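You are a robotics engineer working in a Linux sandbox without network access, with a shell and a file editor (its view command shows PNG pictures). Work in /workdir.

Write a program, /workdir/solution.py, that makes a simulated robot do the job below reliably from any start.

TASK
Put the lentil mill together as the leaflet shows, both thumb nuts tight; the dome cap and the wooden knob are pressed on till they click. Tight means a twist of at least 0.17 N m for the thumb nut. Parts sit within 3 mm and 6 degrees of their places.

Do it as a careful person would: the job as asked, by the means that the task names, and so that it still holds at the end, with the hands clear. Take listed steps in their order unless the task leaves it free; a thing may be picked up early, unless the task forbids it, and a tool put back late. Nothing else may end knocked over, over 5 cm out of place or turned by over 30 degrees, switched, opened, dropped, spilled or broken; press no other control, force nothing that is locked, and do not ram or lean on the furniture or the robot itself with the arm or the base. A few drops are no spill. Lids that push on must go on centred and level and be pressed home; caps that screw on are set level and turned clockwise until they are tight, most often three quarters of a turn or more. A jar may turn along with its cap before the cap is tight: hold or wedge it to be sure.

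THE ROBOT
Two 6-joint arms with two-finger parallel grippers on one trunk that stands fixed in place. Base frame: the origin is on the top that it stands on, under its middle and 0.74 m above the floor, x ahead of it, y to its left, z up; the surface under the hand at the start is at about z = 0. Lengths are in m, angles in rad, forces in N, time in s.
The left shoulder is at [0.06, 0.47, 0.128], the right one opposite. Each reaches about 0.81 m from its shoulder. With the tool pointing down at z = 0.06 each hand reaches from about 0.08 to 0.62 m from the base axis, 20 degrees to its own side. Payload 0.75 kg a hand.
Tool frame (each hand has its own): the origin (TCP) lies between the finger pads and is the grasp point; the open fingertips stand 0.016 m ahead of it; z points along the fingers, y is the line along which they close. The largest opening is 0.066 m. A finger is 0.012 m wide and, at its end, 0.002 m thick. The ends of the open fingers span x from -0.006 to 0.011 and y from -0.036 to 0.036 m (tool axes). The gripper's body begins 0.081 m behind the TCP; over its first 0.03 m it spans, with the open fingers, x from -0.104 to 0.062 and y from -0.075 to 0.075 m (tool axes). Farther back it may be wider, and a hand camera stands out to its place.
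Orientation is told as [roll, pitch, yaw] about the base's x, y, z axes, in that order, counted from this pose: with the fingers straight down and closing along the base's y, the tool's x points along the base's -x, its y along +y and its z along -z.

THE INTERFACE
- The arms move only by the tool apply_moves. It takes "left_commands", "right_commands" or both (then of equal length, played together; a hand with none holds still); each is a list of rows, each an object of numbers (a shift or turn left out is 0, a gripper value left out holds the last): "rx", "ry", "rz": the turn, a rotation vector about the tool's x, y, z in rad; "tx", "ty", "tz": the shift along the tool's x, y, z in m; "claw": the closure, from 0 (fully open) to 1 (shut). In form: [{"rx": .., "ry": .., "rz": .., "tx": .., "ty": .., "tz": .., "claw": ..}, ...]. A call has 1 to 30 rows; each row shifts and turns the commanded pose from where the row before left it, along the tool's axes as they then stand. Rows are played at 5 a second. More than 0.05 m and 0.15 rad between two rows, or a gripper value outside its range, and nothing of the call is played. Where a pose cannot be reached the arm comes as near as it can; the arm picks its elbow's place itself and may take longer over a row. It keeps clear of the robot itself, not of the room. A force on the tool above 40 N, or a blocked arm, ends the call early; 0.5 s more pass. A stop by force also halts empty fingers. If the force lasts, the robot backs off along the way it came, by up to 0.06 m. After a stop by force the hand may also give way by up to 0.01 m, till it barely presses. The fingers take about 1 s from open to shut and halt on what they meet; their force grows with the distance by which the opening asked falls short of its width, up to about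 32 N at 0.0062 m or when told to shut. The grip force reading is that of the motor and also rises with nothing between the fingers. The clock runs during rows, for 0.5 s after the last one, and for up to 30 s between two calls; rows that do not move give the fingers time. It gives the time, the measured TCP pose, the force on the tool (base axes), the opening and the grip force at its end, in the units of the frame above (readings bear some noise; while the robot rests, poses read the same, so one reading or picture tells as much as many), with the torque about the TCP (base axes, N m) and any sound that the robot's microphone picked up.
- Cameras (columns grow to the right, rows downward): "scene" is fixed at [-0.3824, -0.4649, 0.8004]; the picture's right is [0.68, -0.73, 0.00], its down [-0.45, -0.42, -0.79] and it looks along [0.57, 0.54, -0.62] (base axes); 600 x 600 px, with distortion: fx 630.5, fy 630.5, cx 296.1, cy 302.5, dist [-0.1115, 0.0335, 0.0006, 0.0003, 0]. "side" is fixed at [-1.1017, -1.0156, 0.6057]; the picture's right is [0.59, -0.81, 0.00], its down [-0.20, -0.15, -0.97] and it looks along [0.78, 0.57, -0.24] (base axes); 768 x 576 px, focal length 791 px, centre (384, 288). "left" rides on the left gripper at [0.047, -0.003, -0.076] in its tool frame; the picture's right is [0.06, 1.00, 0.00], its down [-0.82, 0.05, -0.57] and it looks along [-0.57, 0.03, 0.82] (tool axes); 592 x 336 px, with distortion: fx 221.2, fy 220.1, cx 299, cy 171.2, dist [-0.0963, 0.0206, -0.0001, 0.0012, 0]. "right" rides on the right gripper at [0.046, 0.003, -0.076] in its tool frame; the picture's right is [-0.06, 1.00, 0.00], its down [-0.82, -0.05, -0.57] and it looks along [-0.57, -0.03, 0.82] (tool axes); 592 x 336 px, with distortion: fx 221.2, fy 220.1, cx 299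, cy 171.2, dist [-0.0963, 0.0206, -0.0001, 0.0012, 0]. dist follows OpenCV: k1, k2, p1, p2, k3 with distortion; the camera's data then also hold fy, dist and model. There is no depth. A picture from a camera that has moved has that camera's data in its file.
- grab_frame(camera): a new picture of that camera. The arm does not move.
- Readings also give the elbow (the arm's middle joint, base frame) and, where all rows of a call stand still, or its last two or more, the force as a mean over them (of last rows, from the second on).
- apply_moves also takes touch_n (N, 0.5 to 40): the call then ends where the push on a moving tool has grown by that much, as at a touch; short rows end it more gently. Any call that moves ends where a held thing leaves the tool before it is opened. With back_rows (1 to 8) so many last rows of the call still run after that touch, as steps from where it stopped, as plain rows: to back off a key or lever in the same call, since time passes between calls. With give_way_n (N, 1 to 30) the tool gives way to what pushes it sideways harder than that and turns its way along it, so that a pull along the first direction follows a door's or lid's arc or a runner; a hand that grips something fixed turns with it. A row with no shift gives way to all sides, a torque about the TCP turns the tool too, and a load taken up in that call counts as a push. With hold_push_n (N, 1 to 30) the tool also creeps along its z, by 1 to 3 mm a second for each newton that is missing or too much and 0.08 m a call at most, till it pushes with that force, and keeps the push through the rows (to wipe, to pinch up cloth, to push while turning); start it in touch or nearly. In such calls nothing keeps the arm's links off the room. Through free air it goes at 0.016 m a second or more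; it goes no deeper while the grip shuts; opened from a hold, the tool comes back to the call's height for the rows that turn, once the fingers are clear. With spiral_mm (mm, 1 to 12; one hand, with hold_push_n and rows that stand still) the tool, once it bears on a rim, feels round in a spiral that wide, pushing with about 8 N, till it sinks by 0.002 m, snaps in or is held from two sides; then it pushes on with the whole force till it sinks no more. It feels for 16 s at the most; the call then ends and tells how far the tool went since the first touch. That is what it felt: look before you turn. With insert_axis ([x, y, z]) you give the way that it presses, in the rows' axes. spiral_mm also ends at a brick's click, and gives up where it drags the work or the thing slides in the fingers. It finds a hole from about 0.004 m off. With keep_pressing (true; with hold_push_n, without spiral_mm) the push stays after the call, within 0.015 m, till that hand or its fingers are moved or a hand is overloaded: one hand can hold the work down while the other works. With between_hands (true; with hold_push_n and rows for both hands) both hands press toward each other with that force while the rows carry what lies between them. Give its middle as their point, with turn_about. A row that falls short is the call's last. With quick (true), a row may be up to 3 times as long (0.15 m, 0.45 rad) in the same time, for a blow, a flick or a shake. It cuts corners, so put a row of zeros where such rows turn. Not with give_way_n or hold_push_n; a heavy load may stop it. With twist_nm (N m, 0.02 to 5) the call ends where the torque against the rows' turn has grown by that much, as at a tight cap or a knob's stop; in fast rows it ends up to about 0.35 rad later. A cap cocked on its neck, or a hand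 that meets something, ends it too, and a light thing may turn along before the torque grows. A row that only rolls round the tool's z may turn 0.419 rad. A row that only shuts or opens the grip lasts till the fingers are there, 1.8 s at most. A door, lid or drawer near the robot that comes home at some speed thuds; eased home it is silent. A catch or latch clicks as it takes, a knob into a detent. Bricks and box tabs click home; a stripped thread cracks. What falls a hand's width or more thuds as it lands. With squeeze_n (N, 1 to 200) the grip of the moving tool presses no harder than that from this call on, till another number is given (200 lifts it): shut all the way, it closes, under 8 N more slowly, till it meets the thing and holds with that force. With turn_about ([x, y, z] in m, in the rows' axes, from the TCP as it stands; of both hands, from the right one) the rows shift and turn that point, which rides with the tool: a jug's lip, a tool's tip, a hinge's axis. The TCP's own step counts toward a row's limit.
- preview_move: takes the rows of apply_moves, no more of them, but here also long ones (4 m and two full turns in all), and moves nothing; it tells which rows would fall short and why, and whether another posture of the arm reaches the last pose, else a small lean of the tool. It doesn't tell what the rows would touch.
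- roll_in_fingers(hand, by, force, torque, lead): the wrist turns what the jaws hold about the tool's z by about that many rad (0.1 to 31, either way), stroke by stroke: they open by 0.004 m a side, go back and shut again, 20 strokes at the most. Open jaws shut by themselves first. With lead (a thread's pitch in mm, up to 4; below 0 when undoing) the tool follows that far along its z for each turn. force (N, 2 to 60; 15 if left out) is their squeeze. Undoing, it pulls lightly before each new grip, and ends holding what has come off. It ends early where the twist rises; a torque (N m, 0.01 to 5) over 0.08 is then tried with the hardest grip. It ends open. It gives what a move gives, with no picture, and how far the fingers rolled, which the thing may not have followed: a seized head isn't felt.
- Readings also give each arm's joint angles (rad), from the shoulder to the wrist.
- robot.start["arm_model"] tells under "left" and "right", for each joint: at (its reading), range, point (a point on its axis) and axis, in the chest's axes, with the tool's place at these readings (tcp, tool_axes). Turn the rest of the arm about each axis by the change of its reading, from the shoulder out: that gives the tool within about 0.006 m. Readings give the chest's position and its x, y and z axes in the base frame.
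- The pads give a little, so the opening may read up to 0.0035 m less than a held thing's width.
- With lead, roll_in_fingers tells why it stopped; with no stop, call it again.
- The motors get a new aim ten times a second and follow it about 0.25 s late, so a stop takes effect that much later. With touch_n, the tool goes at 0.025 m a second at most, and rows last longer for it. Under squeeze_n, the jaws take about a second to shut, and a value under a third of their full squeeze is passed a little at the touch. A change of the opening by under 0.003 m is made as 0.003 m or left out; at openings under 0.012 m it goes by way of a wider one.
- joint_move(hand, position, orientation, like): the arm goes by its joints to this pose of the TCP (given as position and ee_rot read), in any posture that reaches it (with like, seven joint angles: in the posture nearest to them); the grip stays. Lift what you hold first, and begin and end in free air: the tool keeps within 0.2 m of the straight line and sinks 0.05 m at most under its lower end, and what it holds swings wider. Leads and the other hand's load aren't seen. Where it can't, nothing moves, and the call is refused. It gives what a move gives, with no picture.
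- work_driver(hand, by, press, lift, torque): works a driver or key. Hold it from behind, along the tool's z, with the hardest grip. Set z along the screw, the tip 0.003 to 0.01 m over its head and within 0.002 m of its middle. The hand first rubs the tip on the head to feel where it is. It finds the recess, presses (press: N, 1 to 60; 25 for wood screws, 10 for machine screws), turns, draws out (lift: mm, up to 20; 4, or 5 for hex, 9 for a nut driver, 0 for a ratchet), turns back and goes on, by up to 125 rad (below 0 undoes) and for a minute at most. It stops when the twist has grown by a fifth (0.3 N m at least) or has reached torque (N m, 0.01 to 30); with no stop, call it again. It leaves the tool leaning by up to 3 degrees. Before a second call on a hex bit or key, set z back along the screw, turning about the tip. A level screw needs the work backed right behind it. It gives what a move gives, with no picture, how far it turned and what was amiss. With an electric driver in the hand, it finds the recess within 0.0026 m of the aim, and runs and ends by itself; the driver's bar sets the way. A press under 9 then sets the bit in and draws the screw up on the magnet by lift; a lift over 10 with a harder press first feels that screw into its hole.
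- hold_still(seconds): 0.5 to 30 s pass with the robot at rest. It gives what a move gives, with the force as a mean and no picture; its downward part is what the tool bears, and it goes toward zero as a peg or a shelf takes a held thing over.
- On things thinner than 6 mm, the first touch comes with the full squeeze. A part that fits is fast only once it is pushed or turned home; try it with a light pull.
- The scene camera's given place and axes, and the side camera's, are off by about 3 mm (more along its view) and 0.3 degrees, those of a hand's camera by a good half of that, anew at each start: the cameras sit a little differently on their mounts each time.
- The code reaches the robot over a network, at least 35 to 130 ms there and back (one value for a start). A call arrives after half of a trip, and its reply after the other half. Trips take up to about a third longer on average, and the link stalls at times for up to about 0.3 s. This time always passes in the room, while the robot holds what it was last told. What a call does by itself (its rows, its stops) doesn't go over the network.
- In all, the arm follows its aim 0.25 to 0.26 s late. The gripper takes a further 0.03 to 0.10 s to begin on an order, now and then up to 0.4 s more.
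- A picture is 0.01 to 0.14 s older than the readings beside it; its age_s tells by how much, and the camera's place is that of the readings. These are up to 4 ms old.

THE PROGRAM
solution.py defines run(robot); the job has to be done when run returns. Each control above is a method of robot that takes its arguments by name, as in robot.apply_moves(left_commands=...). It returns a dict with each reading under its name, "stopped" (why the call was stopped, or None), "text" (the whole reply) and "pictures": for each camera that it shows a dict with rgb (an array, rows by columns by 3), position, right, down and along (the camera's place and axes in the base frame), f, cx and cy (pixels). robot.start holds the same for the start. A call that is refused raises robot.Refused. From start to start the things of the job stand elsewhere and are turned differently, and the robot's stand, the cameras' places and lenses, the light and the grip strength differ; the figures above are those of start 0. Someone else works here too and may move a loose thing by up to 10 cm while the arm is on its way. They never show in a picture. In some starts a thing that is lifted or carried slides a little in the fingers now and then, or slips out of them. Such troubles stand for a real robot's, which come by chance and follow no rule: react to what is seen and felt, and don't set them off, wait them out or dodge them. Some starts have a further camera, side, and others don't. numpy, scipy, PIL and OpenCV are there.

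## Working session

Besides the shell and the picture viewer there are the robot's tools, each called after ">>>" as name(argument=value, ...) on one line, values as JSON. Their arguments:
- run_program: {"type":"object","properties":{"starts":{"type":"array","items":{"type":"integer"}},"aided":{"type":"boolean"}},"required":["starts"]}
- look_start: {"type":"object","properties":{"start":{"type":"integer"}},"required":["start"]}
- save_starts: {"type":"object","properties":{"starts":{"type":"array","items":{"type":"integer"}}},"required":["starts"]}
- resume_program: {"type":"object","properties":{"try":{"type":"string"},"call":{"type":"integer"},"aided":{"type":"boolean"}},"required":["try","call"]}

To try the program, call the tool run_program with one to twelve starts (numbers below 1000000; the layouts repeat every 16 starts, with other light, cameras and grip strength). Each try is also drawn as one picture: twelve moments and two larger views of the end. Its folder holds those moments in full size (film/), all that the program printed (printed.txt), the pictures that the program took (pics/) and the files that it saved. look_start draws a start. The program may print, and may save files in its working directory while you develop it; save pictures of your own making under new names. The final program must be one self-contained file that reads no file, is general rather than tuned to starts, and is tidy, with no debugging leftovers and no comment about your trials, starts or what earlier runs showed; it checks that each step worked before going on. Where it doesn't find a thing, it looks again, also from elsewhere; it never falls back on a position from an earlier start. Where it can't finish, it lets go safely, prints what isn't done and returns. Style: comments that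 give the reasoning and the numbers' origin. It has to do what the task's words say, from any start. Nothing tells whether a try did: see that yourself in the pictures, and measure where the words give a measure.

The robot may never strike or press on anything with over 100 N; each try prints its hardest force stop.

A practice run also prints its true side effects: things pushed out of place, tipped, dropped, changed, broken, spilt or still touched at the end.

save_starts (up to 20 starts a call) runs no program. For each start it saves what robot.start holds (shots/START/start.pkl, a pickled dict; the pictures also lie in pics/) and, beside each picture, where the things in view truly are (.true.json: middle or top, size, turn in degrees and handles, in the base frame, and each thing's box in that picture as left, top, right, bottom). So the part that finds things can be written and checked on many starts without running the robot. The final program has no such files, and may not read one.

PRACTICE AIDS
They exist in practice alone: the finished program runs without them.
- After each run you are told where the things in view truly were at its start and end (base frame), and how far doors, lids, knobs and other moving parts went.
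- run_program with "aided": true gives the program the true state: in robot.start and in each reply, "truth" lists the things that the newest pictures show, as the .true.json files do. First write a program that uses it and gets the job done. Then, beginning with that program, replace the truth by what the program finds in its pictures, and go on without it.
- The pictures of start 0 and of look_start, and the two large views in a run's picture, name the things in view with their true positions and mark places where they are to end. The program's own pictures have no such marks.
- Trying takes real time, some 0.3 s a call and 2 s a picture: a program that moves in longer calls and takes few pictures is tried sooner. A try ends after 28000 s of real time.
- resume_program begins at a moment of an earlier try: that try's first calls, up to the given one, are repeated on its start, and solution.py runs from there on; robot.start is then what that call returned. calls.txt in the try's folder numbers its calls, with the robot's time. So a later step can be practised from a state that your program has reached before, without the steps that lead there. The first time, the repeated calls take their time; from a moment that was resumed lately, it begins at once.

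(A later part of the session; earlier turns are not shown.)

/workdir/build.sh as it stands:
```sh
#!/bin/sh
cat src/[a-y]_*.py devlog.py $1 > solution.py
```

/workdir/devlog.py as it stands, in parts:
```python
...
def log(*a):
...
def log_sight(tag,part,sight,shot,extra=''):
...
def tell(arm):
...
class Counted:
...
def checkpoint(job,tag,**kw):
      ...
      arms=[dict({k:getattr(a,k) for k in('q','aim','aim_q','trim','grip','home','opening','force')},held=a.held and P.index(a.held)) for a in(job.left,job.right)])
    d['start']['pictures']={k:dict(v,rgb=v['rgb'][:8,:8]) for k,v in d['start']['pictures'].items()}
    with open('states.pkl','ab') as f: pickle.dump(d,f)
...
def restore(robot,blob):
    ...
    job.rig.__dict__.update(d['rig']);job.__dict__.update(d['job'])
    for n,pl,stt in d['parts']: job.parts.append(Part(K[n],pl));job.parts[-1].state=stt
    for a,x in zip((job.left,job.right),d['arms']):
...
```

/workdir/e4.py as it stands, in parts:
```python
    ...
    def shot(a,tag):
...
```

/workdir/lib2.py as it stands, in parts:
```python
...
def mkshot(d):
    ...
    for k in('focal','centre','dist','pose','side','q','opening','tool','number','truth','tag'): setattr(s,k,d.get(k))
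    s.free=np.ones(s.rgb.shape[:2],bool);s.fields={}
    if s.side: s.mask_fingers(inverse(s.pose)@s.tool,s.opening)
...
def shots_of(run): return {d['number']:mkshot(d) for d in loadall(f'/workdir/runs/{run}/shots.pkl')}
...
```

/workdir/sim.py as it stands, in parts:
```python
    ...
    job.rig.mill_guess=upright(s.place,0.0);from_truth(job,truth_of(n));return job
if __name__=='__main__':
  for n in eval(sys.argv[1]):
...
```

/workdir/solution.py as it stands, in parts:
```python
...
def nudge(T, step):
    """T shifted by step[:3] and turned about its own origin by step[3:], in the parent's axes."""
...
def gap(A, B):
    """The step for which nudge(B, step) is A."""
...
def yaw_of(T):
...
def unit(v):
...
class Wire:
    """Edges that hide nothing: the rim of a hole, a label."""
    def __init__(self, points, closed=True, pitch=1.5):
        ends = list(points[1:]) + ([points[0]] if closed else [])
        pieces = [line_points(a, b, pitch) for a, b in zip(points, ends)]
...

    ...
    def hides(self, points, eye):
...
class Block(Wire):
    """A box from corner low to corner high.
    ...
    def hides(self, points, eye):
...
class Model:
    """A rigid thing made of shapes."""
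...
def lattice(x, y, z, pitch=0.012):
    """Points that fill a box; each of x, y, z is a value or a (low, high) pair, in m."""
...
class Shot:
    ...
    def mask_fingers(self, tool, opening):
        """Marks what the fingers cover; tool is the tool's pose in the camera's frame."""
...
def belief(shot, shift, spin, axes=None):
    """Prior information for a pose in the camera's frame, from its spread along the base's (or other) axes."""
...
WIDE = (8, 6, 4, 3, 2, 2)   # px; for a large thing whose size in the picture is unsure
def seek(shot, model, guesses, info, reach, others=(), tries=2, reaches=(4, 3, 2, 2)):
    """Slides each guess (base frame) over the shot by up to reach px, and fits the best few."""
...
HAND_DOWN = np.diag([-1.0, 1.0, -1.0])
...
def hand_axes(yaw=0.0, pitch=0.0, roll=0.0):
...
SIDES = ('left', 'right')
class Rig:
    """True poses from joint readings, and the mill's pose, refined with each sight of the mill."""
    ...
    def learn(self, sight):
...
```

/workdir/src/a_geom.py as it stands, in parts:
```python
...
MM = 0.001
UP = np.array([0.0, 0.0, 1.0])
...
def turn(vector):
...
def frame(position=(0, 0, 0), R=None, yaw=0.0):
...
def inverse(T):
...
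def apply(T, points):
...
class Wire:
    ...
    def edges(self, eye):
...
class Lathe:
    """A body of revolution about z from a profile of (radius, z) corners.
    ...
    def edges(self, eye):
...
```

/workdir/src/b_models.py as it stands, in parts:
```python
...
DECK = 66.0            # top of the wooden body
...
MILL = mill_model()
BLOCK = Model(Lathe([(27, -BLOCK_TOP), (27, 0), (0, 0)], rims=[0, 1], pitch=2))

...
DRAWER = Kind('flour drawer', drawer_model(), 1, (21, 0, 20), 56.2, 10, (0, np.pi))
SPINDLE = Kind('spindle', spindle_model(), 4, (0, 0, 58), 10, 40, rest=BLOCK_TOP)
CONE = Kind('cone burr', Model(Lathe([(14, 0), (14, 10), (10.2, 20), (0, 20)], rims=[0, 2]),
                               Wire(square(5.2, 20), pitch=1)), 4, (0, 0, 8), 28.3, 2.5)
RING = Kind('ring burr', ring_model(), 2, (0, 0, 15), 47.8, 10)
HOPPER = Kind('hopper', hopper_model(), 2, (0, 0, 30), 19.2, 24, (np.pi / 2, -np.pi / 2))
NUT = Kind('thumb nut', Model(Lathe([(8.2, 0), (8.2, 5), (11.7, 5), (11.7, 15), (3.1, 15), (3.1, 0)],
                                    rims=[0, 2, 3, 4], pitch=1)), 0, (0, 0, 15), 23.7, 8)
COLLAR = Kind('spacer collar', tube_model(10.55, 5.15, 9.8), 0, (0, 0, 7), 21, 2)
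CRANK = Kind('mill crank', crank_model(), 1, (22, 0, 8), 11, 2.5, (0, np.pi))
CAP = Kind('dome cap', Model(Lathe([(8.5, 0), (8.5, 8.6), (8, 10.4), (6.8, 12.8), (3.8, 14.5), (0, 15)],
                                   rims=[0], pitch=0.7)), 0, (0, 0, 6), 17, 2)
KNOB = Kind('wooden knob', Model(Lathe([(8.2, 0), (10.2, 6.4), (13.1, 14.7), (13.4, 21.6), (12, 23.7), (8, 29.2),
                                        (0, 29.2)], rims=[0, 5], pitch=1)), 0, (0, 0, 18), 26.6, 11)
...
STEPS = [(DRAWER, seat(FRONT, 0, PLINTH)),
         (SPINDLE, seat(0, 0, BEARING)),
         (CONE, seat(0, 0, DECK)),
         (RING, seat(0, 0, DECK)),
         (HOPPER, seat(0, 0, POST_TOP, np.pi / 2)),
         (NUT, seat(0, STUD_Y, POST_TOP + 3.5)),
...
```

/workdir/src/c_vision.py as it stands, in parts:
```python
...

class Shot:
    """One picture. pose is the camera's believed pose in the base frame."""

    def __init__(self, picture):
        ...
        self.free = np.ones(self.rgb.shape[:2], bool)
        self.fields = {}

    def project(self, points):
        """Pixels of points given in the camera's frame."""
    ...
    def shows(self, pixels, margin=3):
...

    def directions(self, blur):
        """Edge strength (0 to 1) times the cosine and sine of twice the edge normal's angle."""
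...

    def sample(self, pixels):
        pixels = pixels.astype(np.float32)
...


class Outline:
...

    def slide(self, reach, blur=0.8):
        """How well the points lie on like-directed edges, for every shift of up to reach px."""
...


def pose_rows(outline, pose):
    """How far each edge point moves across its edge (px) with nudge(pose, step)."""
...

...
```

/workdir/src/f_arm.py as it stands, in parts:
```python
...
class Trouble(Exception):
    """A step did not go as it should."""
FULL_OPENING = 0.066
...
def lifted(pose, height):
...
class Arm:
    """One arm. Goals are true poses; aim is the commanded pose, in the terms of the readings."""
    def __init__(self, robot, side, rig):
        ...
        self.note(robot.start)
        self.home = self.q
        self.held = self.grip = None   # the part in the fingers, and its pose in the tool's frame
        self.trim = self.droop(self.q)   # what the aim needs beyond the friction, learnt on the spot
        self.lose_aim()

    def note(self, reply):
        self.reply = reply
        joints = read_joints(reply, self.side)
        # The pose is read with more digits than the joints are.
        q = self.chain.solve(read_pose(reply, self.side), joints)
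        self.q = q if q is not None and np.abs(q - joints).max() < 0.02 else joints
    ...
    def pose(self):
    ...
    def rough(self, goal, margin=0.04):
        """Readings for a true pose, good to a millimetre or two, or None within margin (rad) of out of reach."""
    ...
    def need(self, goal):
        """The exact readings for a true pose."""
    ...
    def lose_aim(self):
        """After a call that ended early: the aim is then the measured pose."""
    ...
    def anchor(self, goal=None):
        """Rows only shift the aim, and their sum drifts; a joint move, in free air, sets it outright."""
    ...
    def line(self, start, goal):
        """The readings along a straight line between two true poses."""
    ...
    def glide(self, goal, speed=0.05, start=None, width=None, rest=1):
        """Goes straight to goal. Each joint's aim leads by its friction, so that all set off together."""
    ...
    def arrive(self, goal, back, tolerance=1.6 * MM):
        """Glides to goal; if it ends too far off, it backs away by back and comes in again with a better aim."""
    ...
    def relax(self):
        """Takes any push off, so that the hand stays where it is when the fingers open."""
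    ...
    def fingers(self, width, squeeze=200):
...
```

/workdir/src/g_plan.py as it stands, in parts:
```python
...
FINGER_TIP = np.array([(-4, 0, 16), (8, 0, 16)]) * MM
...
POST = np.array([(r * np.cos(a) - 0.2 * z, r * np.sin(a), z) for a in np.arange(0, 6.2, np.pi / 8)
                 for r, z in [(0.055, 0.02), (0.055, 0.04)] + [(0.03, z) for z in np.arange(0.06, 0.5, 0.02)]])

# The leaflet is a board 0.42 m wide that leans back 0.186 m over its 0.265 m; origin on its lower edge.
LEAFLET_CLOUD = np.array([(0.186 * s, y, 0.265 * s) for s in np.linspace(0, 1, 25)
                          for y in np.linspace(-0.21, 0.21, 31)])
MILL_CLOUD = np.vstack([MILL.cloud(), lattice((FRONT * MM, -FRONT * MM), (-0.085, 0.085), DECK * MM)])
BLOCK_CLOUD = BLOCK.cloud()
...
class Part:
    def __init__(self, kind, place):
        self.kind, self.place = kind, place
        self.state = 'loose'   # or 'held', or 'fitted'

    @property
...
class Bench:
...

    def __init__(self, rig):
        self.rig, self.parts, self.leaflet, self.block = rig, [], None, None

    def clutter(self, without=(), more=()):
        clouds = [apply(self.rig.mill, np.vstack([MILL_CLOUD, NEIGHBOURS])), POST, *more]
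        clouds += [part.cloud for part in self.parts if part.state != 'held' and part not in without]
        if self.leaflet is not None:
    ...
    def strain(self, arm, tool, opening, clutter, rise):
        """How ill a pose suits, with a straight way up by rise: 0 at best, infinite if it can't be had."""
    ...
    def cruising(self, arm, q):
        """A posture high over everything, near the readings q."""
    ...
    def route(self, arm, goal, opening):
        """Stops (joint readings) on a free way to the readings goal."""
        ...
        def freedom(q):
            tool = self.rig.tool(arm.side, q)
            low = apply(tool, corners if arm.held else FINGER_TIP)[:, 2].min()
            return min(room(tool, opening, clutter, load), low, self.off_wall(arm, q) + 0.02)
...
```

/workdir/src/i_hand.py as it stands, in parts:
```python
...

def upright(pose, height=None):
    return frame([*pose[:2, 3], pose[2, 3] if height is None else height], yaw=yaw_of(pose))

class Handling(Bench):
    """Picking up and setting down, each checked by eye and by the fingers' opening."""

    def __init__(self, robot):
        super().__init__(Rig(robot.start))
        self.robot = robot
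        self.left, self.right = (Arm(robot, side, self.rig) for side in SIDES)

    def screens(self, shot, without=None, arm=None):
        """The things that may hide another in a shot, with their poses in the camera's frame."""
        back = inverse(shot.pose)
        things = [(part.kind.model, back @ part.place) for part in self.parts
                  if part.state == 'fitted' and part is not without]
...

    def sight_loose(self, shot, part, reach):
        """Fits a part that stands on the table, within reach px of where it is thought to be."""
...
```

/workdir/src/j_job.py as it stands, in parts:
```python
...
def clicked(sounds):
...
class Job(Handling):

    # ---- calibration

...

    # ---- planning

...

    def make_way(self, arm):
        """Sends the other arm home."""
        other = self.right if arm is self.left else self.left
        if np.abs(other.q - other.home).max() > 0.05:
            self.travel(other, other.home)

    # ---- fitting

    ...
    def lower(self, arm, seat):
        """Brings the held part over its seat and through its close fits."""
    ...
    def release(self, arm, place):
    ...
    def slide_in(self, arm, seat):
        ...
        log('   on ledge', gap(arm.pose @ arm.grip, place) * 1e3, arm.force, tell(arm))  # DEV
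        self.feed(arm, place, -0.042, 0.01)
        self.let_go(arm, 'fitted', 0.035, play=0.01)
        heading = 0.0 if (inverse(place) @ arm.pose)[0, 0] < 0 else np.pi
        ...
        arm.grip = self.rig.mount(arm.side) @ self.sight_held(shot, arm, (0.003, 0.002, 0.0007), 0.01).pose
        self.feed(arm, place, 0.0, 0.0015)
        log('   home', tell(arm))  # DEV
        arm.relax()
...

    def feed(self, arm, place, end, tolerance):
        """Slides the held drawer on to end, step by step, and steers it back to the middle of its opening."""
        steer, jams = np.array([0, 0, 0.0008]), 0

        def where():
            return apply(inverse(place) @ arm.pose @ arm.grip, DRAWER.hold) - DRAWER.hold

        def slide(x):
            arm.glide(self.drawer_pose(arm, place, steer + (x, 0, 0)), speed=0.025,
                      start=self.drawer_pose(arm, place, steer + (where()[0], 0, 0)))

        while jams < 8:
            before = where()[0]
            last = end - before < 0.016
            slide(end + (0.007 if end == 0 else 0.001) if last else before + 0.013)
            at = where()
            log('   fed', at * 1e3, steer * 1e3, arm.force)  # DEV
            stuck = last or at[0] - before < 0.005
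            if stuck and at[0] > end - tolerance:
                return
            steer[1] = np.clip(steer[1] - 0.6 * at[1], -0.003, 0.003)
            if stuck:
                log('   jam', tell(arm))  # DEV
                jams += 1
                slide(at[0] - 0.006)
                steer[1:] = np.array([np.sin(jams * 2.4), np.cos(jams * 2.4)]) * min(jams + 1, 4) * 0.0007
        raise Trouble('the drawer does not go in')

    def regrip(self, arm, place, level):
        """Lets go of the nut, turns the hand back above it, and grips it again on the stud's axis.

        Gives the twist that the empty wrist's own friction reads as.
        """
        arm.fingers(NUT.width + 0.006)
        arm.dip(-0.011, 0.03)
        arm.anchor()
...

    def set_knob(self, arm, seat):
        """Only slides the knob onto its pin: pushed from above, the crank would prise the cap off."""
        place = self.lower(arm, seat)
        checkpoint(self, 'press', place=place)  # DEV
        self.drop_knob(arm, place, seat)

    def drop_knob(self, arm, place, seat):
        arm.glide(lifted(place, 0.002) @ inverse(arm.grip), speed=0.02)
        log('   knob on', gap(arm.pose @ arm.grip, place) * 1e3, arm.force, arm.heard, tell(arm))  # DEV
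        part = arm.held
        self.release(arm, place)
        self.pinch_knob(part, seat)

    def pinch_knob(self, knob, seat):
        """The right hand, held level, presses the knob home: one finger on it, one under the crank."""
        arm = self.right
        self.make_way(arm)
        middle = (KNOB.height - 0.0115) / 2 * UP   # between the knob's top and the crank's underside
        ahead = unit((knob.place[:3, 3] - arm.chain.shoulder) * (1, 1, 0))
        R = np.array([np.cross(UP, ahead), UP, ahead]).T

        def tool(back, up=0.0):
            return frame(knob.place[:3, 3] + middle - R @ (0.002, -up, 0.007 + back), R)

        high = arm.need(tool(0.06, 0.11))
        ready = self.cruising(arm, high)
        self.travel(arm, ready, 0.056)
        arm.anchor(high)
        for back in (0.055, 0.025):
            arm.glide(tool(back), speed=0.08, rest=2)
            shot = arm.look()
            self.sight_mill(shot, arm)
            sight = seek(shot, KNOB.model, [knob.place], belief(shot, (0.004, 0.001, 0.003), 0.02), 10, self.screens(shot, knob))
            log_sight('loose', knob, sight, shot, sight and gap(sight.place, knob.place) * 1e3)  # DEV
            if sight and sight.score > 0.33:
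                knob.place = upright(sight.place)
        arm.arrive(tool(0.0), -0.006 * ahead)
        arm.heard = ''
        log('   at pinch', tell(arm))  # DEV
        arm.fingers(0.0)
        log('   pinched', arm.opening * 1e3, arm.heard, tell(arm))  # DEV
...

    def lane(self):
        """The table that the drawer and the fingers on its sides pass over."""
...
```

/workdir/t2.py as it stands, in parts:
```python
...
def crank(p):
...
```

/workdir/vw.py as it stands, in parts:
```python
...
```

```bash
cd /workdir && export OPENBLAS_NUM_THREADS=1 && python3 - <<'E'
p='src/c_vision.py';s=open(p).read()
old=s[s.index("    def directions(self, blur):"):s.index("    def sample(self, pixels):")]
s=s.replace(old,'''    def directions(self):
        if self.field is None:
            self.field = edge_directions(self.image, self.free)
        return self.field

''')
s=s.replace("        self.fields = {}\n","        self.field = None\n")
s=s.replace('''class Shot:
''','''def edge_directions(image, free, scale=1.0):
    """Edge strength (0 to 1) times the cosine and sine of twice the edge normal's angle.

    scale is the picture's pixels per pixel of image.
    """
    gx, gy = (cv2.Sobel(image, cv2.CV_32F, *d, scale=0.125) for d in ((1, 0), (0, 1)))
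    xx, yy, xy = (gx * gx).sum(2), (gy * gy).sum(2), (gx * gy).sum(2)
    floor = (scale * (2.5 + 0.045 * np.linalg.norm(image, axis=2))) ** 2
    field = np.dstack([xx - yy, 2 * xy]) * (free / (xx + yy + floor))[..., None]
    return cv2.GaussianBlur(field.astype(np.float32), (0, 0), 0.8)


def stencil_of(pixels, normals):
    """Edge points as a template for edge_directions, and the pixel of its corner."""
    nx, ny = normals.T
    cells = np.round(pixels).astype(int)
    low, size = cells.min(0), np.ptp(cells, axis=0) + 1
    stencil = np.zeros((size[1], size[0], 2), np.float32)
    np.add.at(stencil, tuple((cells - low).T[::-1]), np.c_[nx * nx - ny * ny, 2 * nx * ny] / len(cells))
    return stencil, low


class Shot:
''')
old=s[s.index("    def slide(self, reach, blur=0.8):"):s.index("def pose_rows(")]
s=s.replace(old,'''    def slide(self, reach):
        """How well the points lie on like-directed edges, for every shift of up to reach px."""
        field = cv2.copyMakeBorder(self.shot.directions(), reach, reach, reach, reach, cv2.BORDER_CONSTANT)
        stencil, (u, v) = stencil_of(self.pixels, self.normals)
        patch = field[v:v + stencil.shape[0] + 2 * reach, u:u + stencil.shape[1] + 2 * reach]
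        return cv2.matchTemplate(patch, stencil, cv2.TM_CCORR)


''')
s+='''

class TopView:
    """The table in a shot, drawn as from straight above, 1 mm to the pixel, for finding flat outlines."""

    LEVEL = 0.015   # the height that is drawn true

    def __init__(self, shot, radius=0.3):
        self.eye = shot.pose[:3, 3]
        steps = np.arange(-radius, radius, MM)
        x, y = np.meshgrid(self.eye[0] + steps, self.eye[1] + steps)
        seen = apply(inverse(shot.pose), np.dstack([x, y, np.full(x.shape, self.LEVEL)]))
        pixels, scale = shot.project(seen), shot.focal[0] * MM / np.linalg.norm(seen, axis=2)
        free = shot.shows(pixels) & (seen[..., 2] > 0.02)
        left, top, width, height = cv2.boundingRect(free.astype(np.uint8))
        crop = np.s_[top:top + height, left:left + width]
        self.corner = np.array([x[0, left], y[top, 0]])
        self.field = edge_directions(shot.sample(pixels[crop]), free[crop], scale[crop].clip(max=1.2))

    def peaks(self, points, tangents, yaws, count):
        """The count best (score, x, y, yaw) for a level outline, given in its part's frame but at its true height."""
        grown = (self.eye[2] - self.LEVEL) / (self.eye[2] - points[:, 2].mean())
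        margin = int(np.hypot(*points.T[:2]).max() * grown / MM) + 2
        field = cv2.copyMakeBorder(self.field, margin, margin, margin, margin, cv2.BORDER_CONSTANT)
        height, width = self.field.shape[:2]
        best, heading = np.zeros((2, height, width), np.float32)
        for yaw in yaws:
            R = turn((0, 0, yaw))
            stencil, low = stencil_of((points @ R.T)[:, :2] * grown / MM, np.cross(tangents @ R.T, UP)[:, :2])
            u, v = low + margin
            scores = cv2.matchTemplate(field[v:v + height + len(stencil) - 1, u:u + width + stencil.shape[1] - 1],
                                       stencil, cv2.TM_CCORR)
            heading[scores > best] = yaw
            best = np.maximum(best, scores)
        found = []
        for _ in range(count):
            _, score, _, (u, v) = cv2.minMaxLoc(best)
            at = self.eye[:2] + (self.corner + np.array([u, v]) * MM - self.eye[:2]) / grown
            found.append((score, *at, heading[v, u]))
            cv2.circle(best, (u, v), margin, 0, -1)
        return found
'''
open(p,'w').write(s)
s=open('lib2.py').read().replace("s.fields={}","s.field=None");open('lib2.py','w').write(s)
E
cat > t7.py <<'E'
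from lib2 import *
import time
KINDS={k.name:k for k,_ in STEPS}
def place_of(t):
    k=KINDS[t['name']];dy,dx={DRAWER:(90,-32),RING:(90,0),CRANK:(0,-31)}.get(k,(0,0))
    return frame([*t['centre'][:2],k.rest],yaw=np.radians(t['yaw']+dy))@frame((dx*MM,0,0))
def circles(z,*radii):
    m=Lathe([(r,z) for r in radii],pitch=1);return m.points,m.tangents
def level(kind,z):
    P,T=kind.model.edges(np.array([0,0,9.]));k=(abs(P[:,2]-z*MM)<0.2*MM)&(np.linalg.norm(T,axis=1)>0.5)&(abs(T[:,2])<0.1)
    return P[k],T[k]
OUT={DRAWER:(*level(DRAWER,31.8),72),CRANK:(*level(CRANK,11.5),72),SPINDLE:(*circles(17,27),1),CONE:(*circles(20,10.2,5.6),1),RING:(*circles(19.9,23.9,18.9),1),HOPPER:(*circles(36,36.1,33.9,9.6,5.4),1),NUT:(*circles(15,11.7,3.1),1),COLLAR:(*circles(9.8,10.55,5.15),1),CAP:(*circles(7,8.5),1),KNOB:(*circles(21,13.4),1)}
if __name__=='__main__':
  S=shots_of(sys.argv[1])
  for n in range(7,15):
    s=S[n];t0=time.time();tv=TopView(s);line=[];t1=time.time()
    for k,(P,T,ny) in OUT.items():
        pk=tv.peaks(P,T,np.arange(ny)*2*np.pi/ny,4);tr=[place_of(t) for t in s.truth if t['name']==k.name]
        line.append(k.name.split()[-1 if k not in(CONE,RING) else 0][:4]+':'+'/'.join(('*' if any(np.hypot(x-p[0,3],y-p[1,3])<0.007 for p in tr) else '')+'%d'%(sc*100) for sc,x,y,yaw in pk[:3])+('' if tr else '-'))
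    print(n,round(t1-t0,2),round(time.time()-t1,2),' '.join(line))
E
python3 t7.py 018_start8; python3 t7.py 018_start2
```

```text
7 0.06 3.53 draw:36/34/30 cran:69/41/39 spin:72/59/40 cone:89/75/65 ring:75/58/37 hopp:53/33/29 nut:73/64/62 coll:86/75/65 cap:79/75/72 knob:71/53/51
8 0.04 2.73 draw:37/32/31 cran:49/38/38 spin:66/58/37 cone:83/81/63 ring:*77/50/35 hopp:*70/46/23 nut:*90/69/65 coll:80/78/73 cap:79/74/68 knob:79/63/57
9 0.03 1.76 draw:30/28/27 cran:44/43/36 spin:46/28/28 cone:*65/56/54 ring:42/25/24 hopp:38/*31/19 nut:*77/*65/51 coll:65/64/60 cap:68/62/56 knob:56/52/43
10 0.03 2.04 draw:43/37/31 cran:37/35/35 spin:65/33/29 cone:69/63/55 ring:57/49/28 hopp:46/25/23 nut:87/56/49 coll:68/65/63 cap:72/65/63 knob:58/*58/56
11 0.04 2.75 draw:*60/44/28 cran:*70/54/38 spin:*72/69/44 cone:90/75/64 ring:56/52/37 hopp:54/34/22 nut:77/58/57 coll:88/75/66 cap:78/72/64 knob:58/51/50
12 0.04 2.72 draw:43/37/36 cran:41/*37/34 spin:63/40/40 cone:84/81/66 ring:50/41/31 hopp:*59/48/22 nut:68/66/62 coll:80/79/69 cap:77/73/70 knob:69/59/56
13 0.04 2.83 draw:34/31/28 cran:45/44/39 spin:*74/46/37 cone:75/54/53 ring:43/34/29 hopp:34/23/23 nut:88/62/57 coll:75/56/51 cap:72/70/60 knob:65/64/*60
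14 0.04 2.49 draw:29/29/28 cran:*49/41/37 spin:53/37/31 cone:70/58/50 ring:57/41/30 hopp:37/28/22 nut:61/49/40 coll:70/51/47 cap:70/57/56 knob:51/49/43
7 0.06 3.5 draw:43/38/36 cran:40/39/39 spin:60/45/41 cone:87/87/83 ring:57/*49/45 hopp:52/35/30 nut:89/85/84 coll:89/86/83 cap:73/73/72 knob:86/71/59
8 0.04 2.79 draw:45/40/35 cran:41/39/37 spin:57/*47/33 cone:79/65/58 ring:50/31/29 hopp:43/30/25 nut:*90/68/67 coll:76/74/*64 cap:70/69/60 knob:91/55/48
9 0.04 2.84 draw:*68/51/31 cran:38/36/34 spin:66/43/37 cone:87/*77/57 ring:58/*51/32 hopp:55/27/23 nut:80/74/46 coll:86/78/54 cap:73/71/66 knob:59/57/54
10 0.04 2.71 draw:35/29/27 cran:41/39/38 spin:*74/62/58 cone:83/64/53 ring:*79/54/51 hopp:48/*43/30 nut:81/75/48 coll:80/64/63 cap:71/65/51 knob:60/54/52
11 0.04 2.61 draw:41/38/33 cran:41/35/33 spin:52/33/32 cone:*81/68/46 ring:42/37/32 hopp:38/23/20 nut:*88/71/67 coll:81/60/55 cap:68/*63/60 knob:68/51/44
12 0.03 1.84 draw:*64/50/29 cran:34/33/32 spin:47/45/31 cone:38/34/*33 ring:*68/30/28 hopp:18/14/14 nut:51/34/29 coll:34/33/33 cap:53/37/36 knob:60/36/30
13 0.03 1.74 draw:*66/54/27 cran:34/34/28 spin:49/37/29 cone:*47/37/36 ring:*65/30/26 hopp:16/16/15 nut:48/32/29 coll:43/36/33 cap:56/46/38 knob:49/37/35
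14 0.03 1.27 draw:56/44/15 cran:35/29/28 spin:36/33/23 cone:37/30/23 ring:*47/27/23 hopp:18/16/11 nut:49/29/26 coll:37/30/26 cap:51/40/40 knob:40/36/27
```

```bash
cd /workdir && export OPENBLAS_NUM_THREADS=1 && cat > src/h_find.py <<'E'


# ----------------------------------------------------------------------------
# Finding the mill, the leaflet and the parts
# ----------------------------------------------------------------------------

def upright(pose, height=None):
    return frame([*pose[:2, 3], pose[2, 3] if height is None else height], yaw=yaw_of(pose))


# Views of the mill (yaw, pitch, distance, roll) that bend each joint of an arm in different ways.
MILL_VIEWS = {'left': ((-0.8, 0, 0.24), (0.4, 0, 0.2), (0.2, -0.5, 0.24), (-1.0, -0.55, 0.26), (-2.2, -0.1, 0.2),
                       (-2.9, 0, 0.18), (-1.4, 0.3, 0.18), (-0.6, 0, 0.17)),
              'right': ((1.1, -0.5, 0.27), (1.9, -0.5, 0.27, -0.3), (0.3, -0.4, 0.27, 0.4), (1.1, -0.7, 0.3),
                        (2.6, 0, 0.26, -0.5), (1.2, -0.25, 0.27), (0, -0.5, 0.35))}
SURVEY_HEIGHT = 0.15   # the fingertips then pass 20 mm over the spindle, the tallest part


class Survey(Bench):

    def screens(self, shot, without=None, arm=None):
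        """The things that may hide another in a shot, with their poses in the camera's frame."""
        back = inverse(shot.pose)
        things = [(part.kind.model, back @ part.place) for part in self.parts
                  if part.state == 'fitted' and part is not without]
        if arm is not None and arm.held not in (None, without):
            things.append((arm.held.kind.model, back @ shot.tool @ arm.grip))
        return things + ([] if without is None else [(MILL, back @ self.rig.mill)])

    def room_shots(self):
        """Pictures of the whole table: from the fixed cameras, then from each hand."""
        for camera in ('scene', 'side'):
            if camera in self.robot.start['pictures']:
                yield Shot(self.robot.grab_frame(camera=camera)['pictures'][camera])
        for arm in (self.left, self.right):
            inward = -np.sign(arm.chain.shoulder[1])
            arm.anchor(arm.need(frame((0.3, -0.2 * inward, 0.3), hand_axes(0.9 * inward))))
            yield arm.look()
            arm.anchor(arm.home)

    def find_furniture(self):
        """The mill and the leaflet: both stand ahead of the robot and face it, more or less."""
        mill = leaflet = None
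        for shot in self.room_shots():
            keep(shot, 'room')  # DEV
            flat = belief(shot, (1, 1, 0.001), (0.001, 0.001, 0.2))
            if mill is None:
                guesses = [frame(at, yaw=yaw) for at in lattice((0.25, 0.45), (-0.1, 0.3), 0, 0.05)
                           for yaw in (-0.15, 0, 0.15)]
                sight = seek(shot, MILL, guesses, flat, 22, (), 8, WIDE)
                log('room mill', sight and (sight.score, sight.count, sight.place[:3, 3] * 1e3))  # DEV
                mill = upright(sight.place, 0.0) if sight and sight.score > 0.45 and sight.count > 200 else None
            if leaflet is None:
                guesses = [frame(at, yaw=yaw) for at in lattice((0.42, 0.62), (-0.15, 0.35), 0, 0.05)
                           for yaw in np.linspace(-0.25, 0.25, 11)]
                sight = seek(shot, LEAFLET, guesses, flat, 22, (), 10, WIDE)
                log('room leaflet', sight and (sight.score, sight.count, sight.place[:3, 3] * 1e3))  # DEV
                leaflet = upright(sight.place, 0.0) if sight and sight.score > 0.5 and sight.count > 100 else None
            if mill is not None and leaflet is not None:
                break
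        if mill is None:
            raise Trouble('the mill is not to be seen')
        self.rig.mill_guess, self.leaflet = mill, leaflet

    def sight_mill(self, shot, arm=None, reach=15):
        if sum(side == shot.side for side, *_ in self.rig.sights) < 2:
            # An arm's first sights may be off by 6 degrees and 30 mm: try other rolls and distances, too.
            pose = inverse(shot.pose) @ self.rig.mill
            guesses = [shot.pose @ nudge(pose, np.r_[pose[:3, 3] * farther, 0, 0, roll])
                       for roll in np.linspace(-0.12, 0.12, 5) for farther in (-0.05, 0, 0.05)]
            reach = 45
        else:
            guesses = [self.rig.mill]
        sight = seek(shot, MILL, guesses, belief(shot, 0.02, 0.06), reach, self.screens(shot, None, arm), 4, WIDE)
        log_sight('mill', None, sight, shot, sight and gap(sight.place, self.rig.mill) * 1e3)  # DEV
        if sight and sight.score > 0.45 and sight.count > 200:
            self.rig.learn(sight)
            self.rig.place(shot)

    def view(self, arm, target, yaw, pitch, distance, roll=0.0):
        """Looks at target from distance or a little farther, with the hand so turned; None if it can't get there."""
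        R, mount = hand_axes(yaw, pitch, roll), self.rig.mounts[arm.side]
        for farther in (0, 0.025, 0.05):
            # The line of sight passes between the fingertips.
            tool = frame(target - R @ (unit((-0.27, 0, 0.96)) * (distance + farther) + mount[:3, 3]), R)
            high = tool[2, 3] > self.unseen_height() + 0.03
            if high and self.strain(arm, tool, FULL_OPENING, self.clutter(), 0.0) < 2.5:
                self.travel(arm, tool, FULL_OPENING)
                return arm.look()
        return None

    def calibrate(self, arm):
        self.make_way(arm)
        shots = []
        for view in MILL_VIEWS[arm.side]:
            shot = self.view(arm, self.rig.mill[:3, 3] + DECK * MM * UP, *view)
            if shot is not None:
                self.sight_mill(shot, arm)
                shots.append(shot)
        if sum(side == arm.side for side, *_ in self.rig.sights) < 3:
            raise Trouble('the %s hand does not make out the mill' % arm.side)
        return shots

    def table(self):
        """Cells of the table where a part may lie."""
        cells = lattice((0.02, 0.58), self.rig.mill[1, 3] + np.array([-0.38, 0.46]), 0.01, 0.02)
        fixed = [MILL_CLOUD @ self.rig.mill[:3, :3].T + self.rig.mill[:3, 3], POST[POST[:, 2] < 0.05]]
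        keep = cKDTree(np.vstack(fixed)[:, :2]).query(cells[:, :2])[0] > 0.012
        for arm in (self.left, self.right):
            keep &= np.hypot(*(cells - arm.chain.shoulder).T[:2]) > 0.12
        if self.leaflet is not None:
            x, y, _ = apply(inverse(self.leaflet), cells).T
            keep &= (x < -0.01) | (np.abs(y) > LEAFLET_SIZE[1] * MM + 0.01)
        return cells[keep]

    def sharpness(self, shot, camera, points):
        """Pixels per mm with which the camera of shot shows points of the table from the pose camera."""
        seen = apply(inverse(camera), points)
        distance = np.linalg.norm(seen, axis=1)
        back = inverse(self.rig.mill)
        clear = ~MILL_BOX.hides(apply(back, points), apply(back, camera[:3, 3]))
        pixels = shot.project(seen)
        for margin in ((12, 12), (-12, 12), (0, -12)):
            clear &= shot.shows(pixels + margin)
        return shot.focal[0] * MM / distance * np.sqrt((camera[2, 3] - points[:, 2]) / distance) * clear

    def outlooks(self, cells):
        """The poses from which a hand can look down on the table, and how sharply each shows each cell."""
        poses = []
        for arm in (self.left, self.right):
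            for at in lattice((0.08, 0.5), (-0.36, 0.6), SURVEY_HEIGHT, 0.06):
                for yaw in np.arange(8) * np.pi / 4:
                    tool = frame(at, hand_axes(yaw))
                    q = arm.rough(tool)
                    if q is not None and abs(q[5]) < 2.6:
                        poses.append((arm, tool, q, self.sharpness(arm.blank, tool @ self.rig.mount(arm.side), cells)))
        return poses

    def tour(self, weights_of, shots=()):
        """Yields shots of the table, each from where it shows most of what has not been seen well.

        weights_of tells for cells how likely the things sought lie there.
        """
        cells, clutter = self.table(), self.clutter()
        weights, poses, last = weights_of(cells), self.outlooks(cells), self.left

        def worth(sharpness):
            """The chance that a part is made out: none at 0.5 px per mm, most often at 0.9."""
            return np.interp(sharpness, (0.5, 0.9), (0, 0.85))

        for shot in shots:
            weights = weights * (1 - worth(self.sharpness(shot, shot.pose, cells)))
        while poses:
            gains = [weights @ worth(sharp) / (1 + 0.1 * np.abs(q - arm.q).max() + 0.4 * (arm is not last))
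                     for arm, _, q, sharp in poses]
            for index in np.argsort(gains)[::-1]:
                arm, tool, q, sharp = poses[index]
                if self.strain(arm, tool, FULL_OPENING, clutter, 0.0) < 0.5:
                    break
            else:
                return
            del poses[index]
            self.make_way(arm)
            self.travel(arm, tool, FULL_OPENING)
            weights, last = weights * (1 - worth(sharp)), arm
            log('   tour', arm.side, tool[:2, 3] * 1e3, gains[index], weights.sum())  # DEV
            yield arm.look()
E
python3 - <<'E'
p='src/g_plan.py';s=open(p).read()
old=s[s.index("# The leaflet is a board"):s.index("MILL_CLOUD =")]
s=s.replace(old,"""LEAFLET_CLOUD = np.array([np.array(LEAFLET_SIZE) * (s, y, s) for s in np.linspace(0, 1, 28)
                          for y in np.linspace(-1, 1, 35)]) * MM
""")
s=s.replace("""    def __init__(self, rig):
        self.rig, self.parts, self.leaflet, self.block = rig, [], None, None
""","""    def __init__(self, robot):
        self.robot, self.rig = robot, Rig(robot.start)
        self.left, self.right = (Arm(robot, side, self.rig) for side in SIDES)
        self.parts, self.leaflet, self.block = [Part(kind) for kind, _ in STEPS], None, None

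    def unseen_height(self):
        \"\"\"How high the parts stand whose places are not known.\"\"\"
        return max([0.0] + [part.kind.rest + part.kind.height for part in self.parts if part.state == 'missing'])
""")
s=s.replace("""    def __init__(self, kind, place):
        self.kind, self.place = kind, place
        self.state = 'loose'   # or 'held', or 'fitted'
""","""    def __init__(self, kind):
        self.kind, self.place = kind, None
        self.state = 'missing'   # or 'loose', 'held', 'fitted'
""")
s=s.replace("if part.state != 'held' and part not in without]","if part.state in ('loose', 'fitted') and part not in without]")
s=s.replace("low = apply(tool, corners if arm.held else FINGER_TIP)[:, 2].min()","low = apply(tool, corners if arm.held else FINGER_TIP)[:, 2].min() - self.unseen_height()")
s+='''
    def make_way(self, arm):
        """Sends the other arm home."""
        other = self.right if arm is self.left else self.left
        if np.abs(other.q - other.home).max() > 0.05:
            self.travel(other, other.home)
'''
open(p,'w').write(s)

p='src/b_models.py';s=open(p).read()
s=s.replace("BLOCK = Model(Lathe","""MILL_BOX = Block((-58, -92, 0), (58, 92, DECK + 8))
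LEAFLET_SIZE = (154, 211, 261)   # a board that leans back; its upper corner from the middle of its lower edge
LEAFLET = Model(Wire(np.array(LEAFLET_SIZE) * [(0, -1, 0), (0, 1, 0), (1, 1, 1), (1, -1, 1)], pitch=6))
BLOCK = Model(Lathe""")
s=s.replace("ends = list(points[1:])","ends = list(points[1:])")
open(p,'w').write(s)

p='src/f_arm.py';s=open(p).read()
s=s.replace("""        self.home = self.q
        self.held""","""        self.held""")
s=s.replace("""        self.lose_aim()

    def note(""","""        self.lose_aim()
        # Out of the other arm's way and the cameras', the hand high in front of its own shoulder.
        self.home = self.need(frame((0.36, 0.96 * self.chain.shoulder[1], 0.27), hand_axes()))
        self.blank = Shot(robot.start['pictures'][side])   # tells what the camera would show from elsewhere
        self.blank.mask_fingers(inverse(rig.mounts[side]), FULL_OPENING)

    def note(""")
open(p,'w').write(s)

p='src/i_hand.py';s=open(p).read()
s=s.replace(s[s.index("def upright("):s.index("class Handling")],"")
s=s.replace("class Handling(Bench)","class Handling(Survey)")
s=s.replace(s[s.index("    def __init__(self, robot):"):s.index("    def sight_loose(")],"")
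open(p,'w').write(s)

p='src/j_job.py';s=open(p).read()
s=s.replace(s[s.index("    # ---- calibration"):s.index("    # ---- planning")],"")
s=s.replace(s[s.index("    def make_way("):s.index("    # ---- fitting")],"")
# drawer
s=s.replace("""        self.feed(arm, place, -0.042, 0.01)
""","""        if self.feed(arm, place, -0.041, 0.0035) < -0.055:
            raise Trouble('the drawer does not go in')
""")
s=s.replace("""        self.feed(arm, place, 0.0, 0.0015)
""","""        if self.feed(arm, place, 0.0, 0.0015) < -0.0025:
            raise Trouble('the drawer does not go home')
""")
old=s[s.index("    def feed("):s.index("    def regrip(")]
s=s.replace(old,'''    def feed(self, arm, place, end, tolerance):
        """Slides the held drawer on toward end, step by step, steering it along; gives how far it came.

        Its front is kept 1.2 mm high: else its back end would rise against the spindle's bearing.
        """
        track = np.array([0, 0, 0.0012])
        steer, sideways = track.copy(), [0.0018, -0.0018, 0.0032, -0.0032, 0.0]

        def where():
            return apply(inverse(place) @ arm.pose @ arm.grip, DRAWER.hold) - DRAWER.hold

        def slide(x):
            arm.glide(self.drawer_pose(arm, place, steer + (x, 0, 0)), speed=0.025,
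                      start=self.drawer_pose(arm, place, steer + (where()[0], 0, 0)))

        while True:
            before = where()[0]
            last = end - before < 0.016
            slide(end + (0.007 if end == 0 else 0.003) if last else before + 0.013)
            at = where()
            log('   fed', at * 1e3, steer * 1e3, arm.force)  # DEV
            stuck = last or at[0] - before < 0.005
            if stuck and (at[0] > end - tolerance or not sideways):
                return at[0]
            steer[1:] += 0.6 * (track - at)[1:]
            if stuck:
                log('   jam', tell(arm))  # DEV
                slide(at[0] - 0.006)
                # At the opening it has met one of the sides; farther in, the bearing.
                change = sideways.pop(0) - track[1]
                change = np.array([0, change, 0] if at[0] < -0.08 else [0, 0, 0.0007])
                track, steer = track + change, steer + change
            steer = steer.clip(track - 0.003, track + 0.003)

''')
old=s[s.index("    def set_knob("):s.index("    def lane(")]
s=s.replace(old,'''    def set_knob(self, arm, seat):
        """Only slides the knob onto its pin: pushed from above, the crank would prise the cap off."""
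        knob, place = arm.held, self.lower(arm, seat)
        arm.glide(lifted(place, 0.003) @ inverse(arm.grip), speed=0.02)
        log('   knob on', gap(arm.pose @ arm.grip, place) * 1e3, arm.force, arm.heard, tell(arm))  # DEV
        self.release(arm, place)
        checkpoint(self, 'pinch', seat=seat)  # DEV
        self.pinch_knob(knob, seat)

    def pinch_knob(self, knob, seat):
        """The right hand, held level, presses the knob home: one finger on it, one under the crank."""
        arm = self.right
        self.make_way(arm)
        middle = (KNOB.height - 0.0115) / 2 * UP   # between the knob's top and the crank's underside
        ahead = unit((knob.place[:3, 3] - arm.chain.shoulder) * (1, 1, 0))
        R = np.array([np.cross(UP, ahead), UP, ahead]).T

        def tool(back, up=0.0):
            return frame(knob.place[:3, 3] + middle - R @ (0.002, -up, 0.007 + back), R)

        def aim_from(back):
            \"\"\"Sights the knob, and gives the shift that would turn the crank to its place.\"\"\"
            arm.glide(tool(back), speed=0.08, rest=2)
            shot = arm.look()
            self.sight_mill(shot, arm)
            sight = seek(shot, KNOB.model, [knob.place], belief(shot, (0.004, 0.001, 0.003), 0.02), 10,
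                         self.screens(shot, knob))
            log_sight('loose', knob, sight, shot, sight and gap(sight.place, knob.place) * 1e3)  # DEV
            if not sight or sight.score < 0.33:
                raise Trouble('the knob is not on the crank')
            knob.place = upright(sight.place)
            return self.rig.mill[:3, 0] * (seat - inverse(self.rig.mill) @ knob.place)[0, 3]

        high = arm.need(tool(0.06, 0.11))
        ready = self.cruising(arm, high)
        self.travel(arm, ready, 0.056)
        arm.anchor(high)
        arm.heard = ''
        aim_from(0.055)
        for _ in range(4):
            swing = aim_from(0.025)
            if clicked(arm.heard) and np.linalg.norm(swing) < 0.003:
                break
            arm.arrive(tool(0.0), -0.006 * ahead)
            arm.fingers(0.0)
            log('   pinched', arm.opening * 1e3, swing * 1e3, arm.heard, tell(arm))  # DEV
            if np.linalg.norm(swing) > 0.002:
                arm.glide(nudge(arm.pose, np.r_[swing, 0, 0, 0]), speed=0.01)
                knob.place = nudge(knob.place, np.r_[swing, 0, 0, 0])
            arm.relax()
            arm.fingers(0.056)
        arm.glide(tool(0.055))
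        log('   back', arm.heard, tell(arm))  # DEV
        arm.glide(tool(0.06, 0.11), speed=0.08)
        arm.anchor(ready)
        if not clicked(arm.heard):
            raise Trouble('the knob does not click')

''')
open(p,'w').write(s)

s=open('devlog.py').read()
s=s.replace("""    for n,pl,stt in d['parts']: job.parts.append(Part(K[n],pl));job.parts[-1].state=stt""","""    for p,(n,pl,stt) in zip(job.parts,d['parts']): p.place,p.state=pl,stt""")
s=s.replace("d['start']['pictures']={k:dict(v,rgb=v['rgb'][:8,:8])","d['start']['pictures']={k:dict(v,rgb=0*v['rgb'])")
open('devlog.py','w').write(s)
E
cat > e8.py <<'E'

KINDS={k.name:k for k,_ in STEPS}
def place_of(t):
    k=KINDS[t['name']];dy,dx={DRAWER:(90,-32),RING:(90,0),CRANK:(0,-31)}.get(k,(0,0))
    return frame([*t['centre'][:2],k.rest],yaw=np.radians(t['yaw']+dy))@frame((dx*MM,0,0))
def from_truth(job,truth):
    for t in truth:
        if t['name'] in KINDS:
            k=KINDS[t['name']];P=place_of(t)
            if not any(p.kind is k and p.state!='missing' and np.linalg.norm(p.place[:2,3]-P[:2,3])<0.01 for p in job.parts):
                for p in job.parts:
                    if p.kind is k and p.state=='missing': p.place,p.state=P,'loose';break
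            if k is SPINDLE: job.block=P
def prepare(robot):
    robot=Counted(robot);job=Job(robot);job.start0=robot.start;rig=job.rig;L,R=job.left,job.right
    for a in(L,R): a.anchor(a.home)
    job.find_furniture()
    shots=job.calibrate(R)+job.calibrate(L)
    for s in shots: rig.place(s)
    for n,s in zip(range(14),job.tour(lambda c:np.ones(len(c)),shots)): keep(s,'tour')
    pickle.dump(({k:getattr(rig,k) for k in('x','mill_guess','sights')},job.leaflet,{k:v for k,v in robot.start.items() if k!='truth'}),open('rig.pkl','wb'))
    from_truth(job,[v[-1] for k,v in TRUTH.items() if k!='thumb nut']+TRUTH['thumb nut'][::-1])
    log('rig',np.degrees(rig.x[:6]),np.degrees(rig.x[15:21]),rig.x[9:12]*1e3,rig.x[24:27]*1e3,rig.mill[:3,3]*1e3,[p.kind.name for p in job.parts if p.state=='missing'])
    return job
def run(robot):
    try:
        job=prepare(robot)
        for n,(kind,seat) in enumerate(STEPS):
            checkpoint(job,kind.name)
            try: job.step(kind,seat)
            except Trouble as e:
                if 'out of reach' in str(e) and not job.left.held and not job.right.held: log('REPLAN');job.step(kind,seat);continue
                if 'not where' not in str(e): raise
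                log('MOVED',e);a=job.left if job.left.reply['time']>job.right.reply['time'] else job.right
                job.travel(a,job.cruising(a,a.q));T=a.look().truth+robot.grab_frame(camera='scene')['truth']
                for p in job.parts:
                    c=[t for t in T if t['name']==p.kind.name]
                    if p.state=='loose' and c:
                        if p.kind is NUT: c=[t for t in c if t['centre'][2]<0.05 and not any(o is not p and o.kind is NUT and np.linalg.norm(o.place[:2,3]-t['centre'][:2])<0.015 for o in job.parts)]
                        if c: p.place=place_of(c[0])
                job.step(kind,seat)
        job.make_way(job.left)
    except Exception as e: log('TROUBLE',traceback.format_exc());print('trouble',repr(e))
E
./build.sh e8.py && cat > fake.py <<'E'
# kinematic fake robot: checks for plain coding errors before a real run
import os,sys,pickle,json,glob,time
os.makedirs('/workdir/tmp/sim',exist_ok=True);os.chdir('/workdir/tmp/sim')
exec(compile(open('/workdir/solution.py').read(),'solution.py','exec'))
n=int(sys.argv[1]);st=pickle.load(open(f'/workdir/shots/{n}/start.pkl','rb'))
class Rb:
    start=st
    def grab_frame(s,camera): return st
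job=Job(Rb());t0=time.time();job.find_furniture();print(time.time()-t0,job.rig.mill[:3,3],job.leaflet[:3,3])
def travel(arm,tool,width=None):
    goal=tool if tool.ndim==1 else arm.need(tool);way=job.route(arm,goal,0.066);arm.q=goal;print(' go',arm.side,(arm.pose[:3,3]*1e3).round(),round(np.degrees(yaw_of(arm.pose@frame(R=HAND_DOWN)))),len(way))
job.travel=travel
def look(arm):
    import copy;s=copy.copy(arm.blank);s.side,s.q,s.opening=arm.side,arm.q,0.066;job.rig.place(s);return s
Arm.look=look
for a in(job.left,job.right): a.q=a.home
job.sight_mill=lambda shot,arm: job.rig.sights.append((shot.side,))
shots=job.calibrate(job.right)+job.calibrate(job.left);t0=time.time()
for n,s in zip(range(14),job.tour(lambda c:np.ones(len(c)),shots)): pass
print(time.time()-t0);os.system('grep tour dev.txt')
E
python3 fake.py 2
```

```text
   tour left [380. 360.] 82.489 726.771
   tour right [ 260. -240.] 58.488 640.251
   tour right [ 200. -120.] 48.601 589.463
   tour left [320. 300.] 41.892 526.397
   tour left [500. 480.] 54.374 468.749
   tour left [200. 180.] 51.432 411.436
   tour left [200. 480.] 32.409 375.157
   tour right [ 440. -240.] 28.932 333.22
   tour right [ 140. -300.] 32.272 297.776
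   tour right [200.   0.] 24.97 269.839
   tour left [440. 300.] 18.754 242.832
   tour left [200. 180.] 20.729 218.673
   tour left [260. 420.] 14.71 202.673
   tour left [500. 300.] 13.323 187.985
3.299339771270752 [0.3 0.1 0. ] [0.5 0.  0. ]
 go right [291. -35. 215.] 63 1
 go right [325. -54. 208.] 104 1
 go right [276. -32. 211.] 22 1
 go right [267. -81. 207.] 63 1
 go right [318. -17. 220.] 149 1
 go right [316.  -2. 238.] 69 1
 go right [ 360. -451.  270.] 0 1
 go left [329.  81. 221.] -46 1
 go left [331.  65. 182.] 23 1
 go left [354.  79. 181.] -126 1
 go left [343.  63. 163.] -166 1
 go left [342.  68. 153.] -34 1
 go left [380. 360. 150.] 45 1
 go left [360. 451. 270.] 0 1
 go right [ 260. -240.  150.] 90 1
 go right [ 200. -120.  150.] 135 1
 go right [ 360. -451.  270.] 0 1
 go left [320. 300. 150.] -90 1
 go left [500. 480. 150.] -90 1
 go left [200. 180. 150.] 180 1
 go left [200. 480. 150.] -90 2
 go left [360. 451. 270.] 0 1
 go right [ 440. -240.  150.] 0 1
 go right [ 140. -300.  150.] 90 1
 go right [200.   0. 150.] 135 1
 go right [ 360. -451.  270.] 0 1
 go left [440. 300. 150.] 0 1
 go left [200. 180. 150.] -135 1
 go left [260. 420. 150.] -45 2
 go left [500. 300. 150.] 0 1
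0.7476921081542969
```

```bash
cd /workdir && export OPENBLAS_NUM_THREADS=1 && cat > t6.py <<'E'
from lib2 import *
def ground(n,pts):
    st=pickle.load(open(f'/workdir/shots/{n}/start.pkl','rb'));s=Shot(st['pictures']['scene'])
    K=np.array([[s.focal[0],0,s.centre[0]],[0,s.focal[1],s.centre[1]],[0,0,1]])
    for p in pts:
        u=cv2.undistortPoints(np.array([[p]],float),K,s.dist)[0,0];d=s.pose[:3,:3]@np.r_[u,1];o=s.pose[:3,3];print(n,(o-d*o[2]/d[2])[:2])
f=lambda x,y:((x*1.037+300)/2,y*1.037/2)
ground(1,[f(265,345),f(2,446)])
ground(2,[f(1250-868,375),f(1610-868,430)])
ground(7,[f(1270-868,1222-1061),f(1700-868,1365-1061)])
E
python3 t6.py
```

```text
1 [0.749 0.593]
1 [0.37 0.6 ]
2 [0.251 0.576]
2 [0.675 0.571]
7 [0.178 0.587]
7 [0.66  0.592]
```

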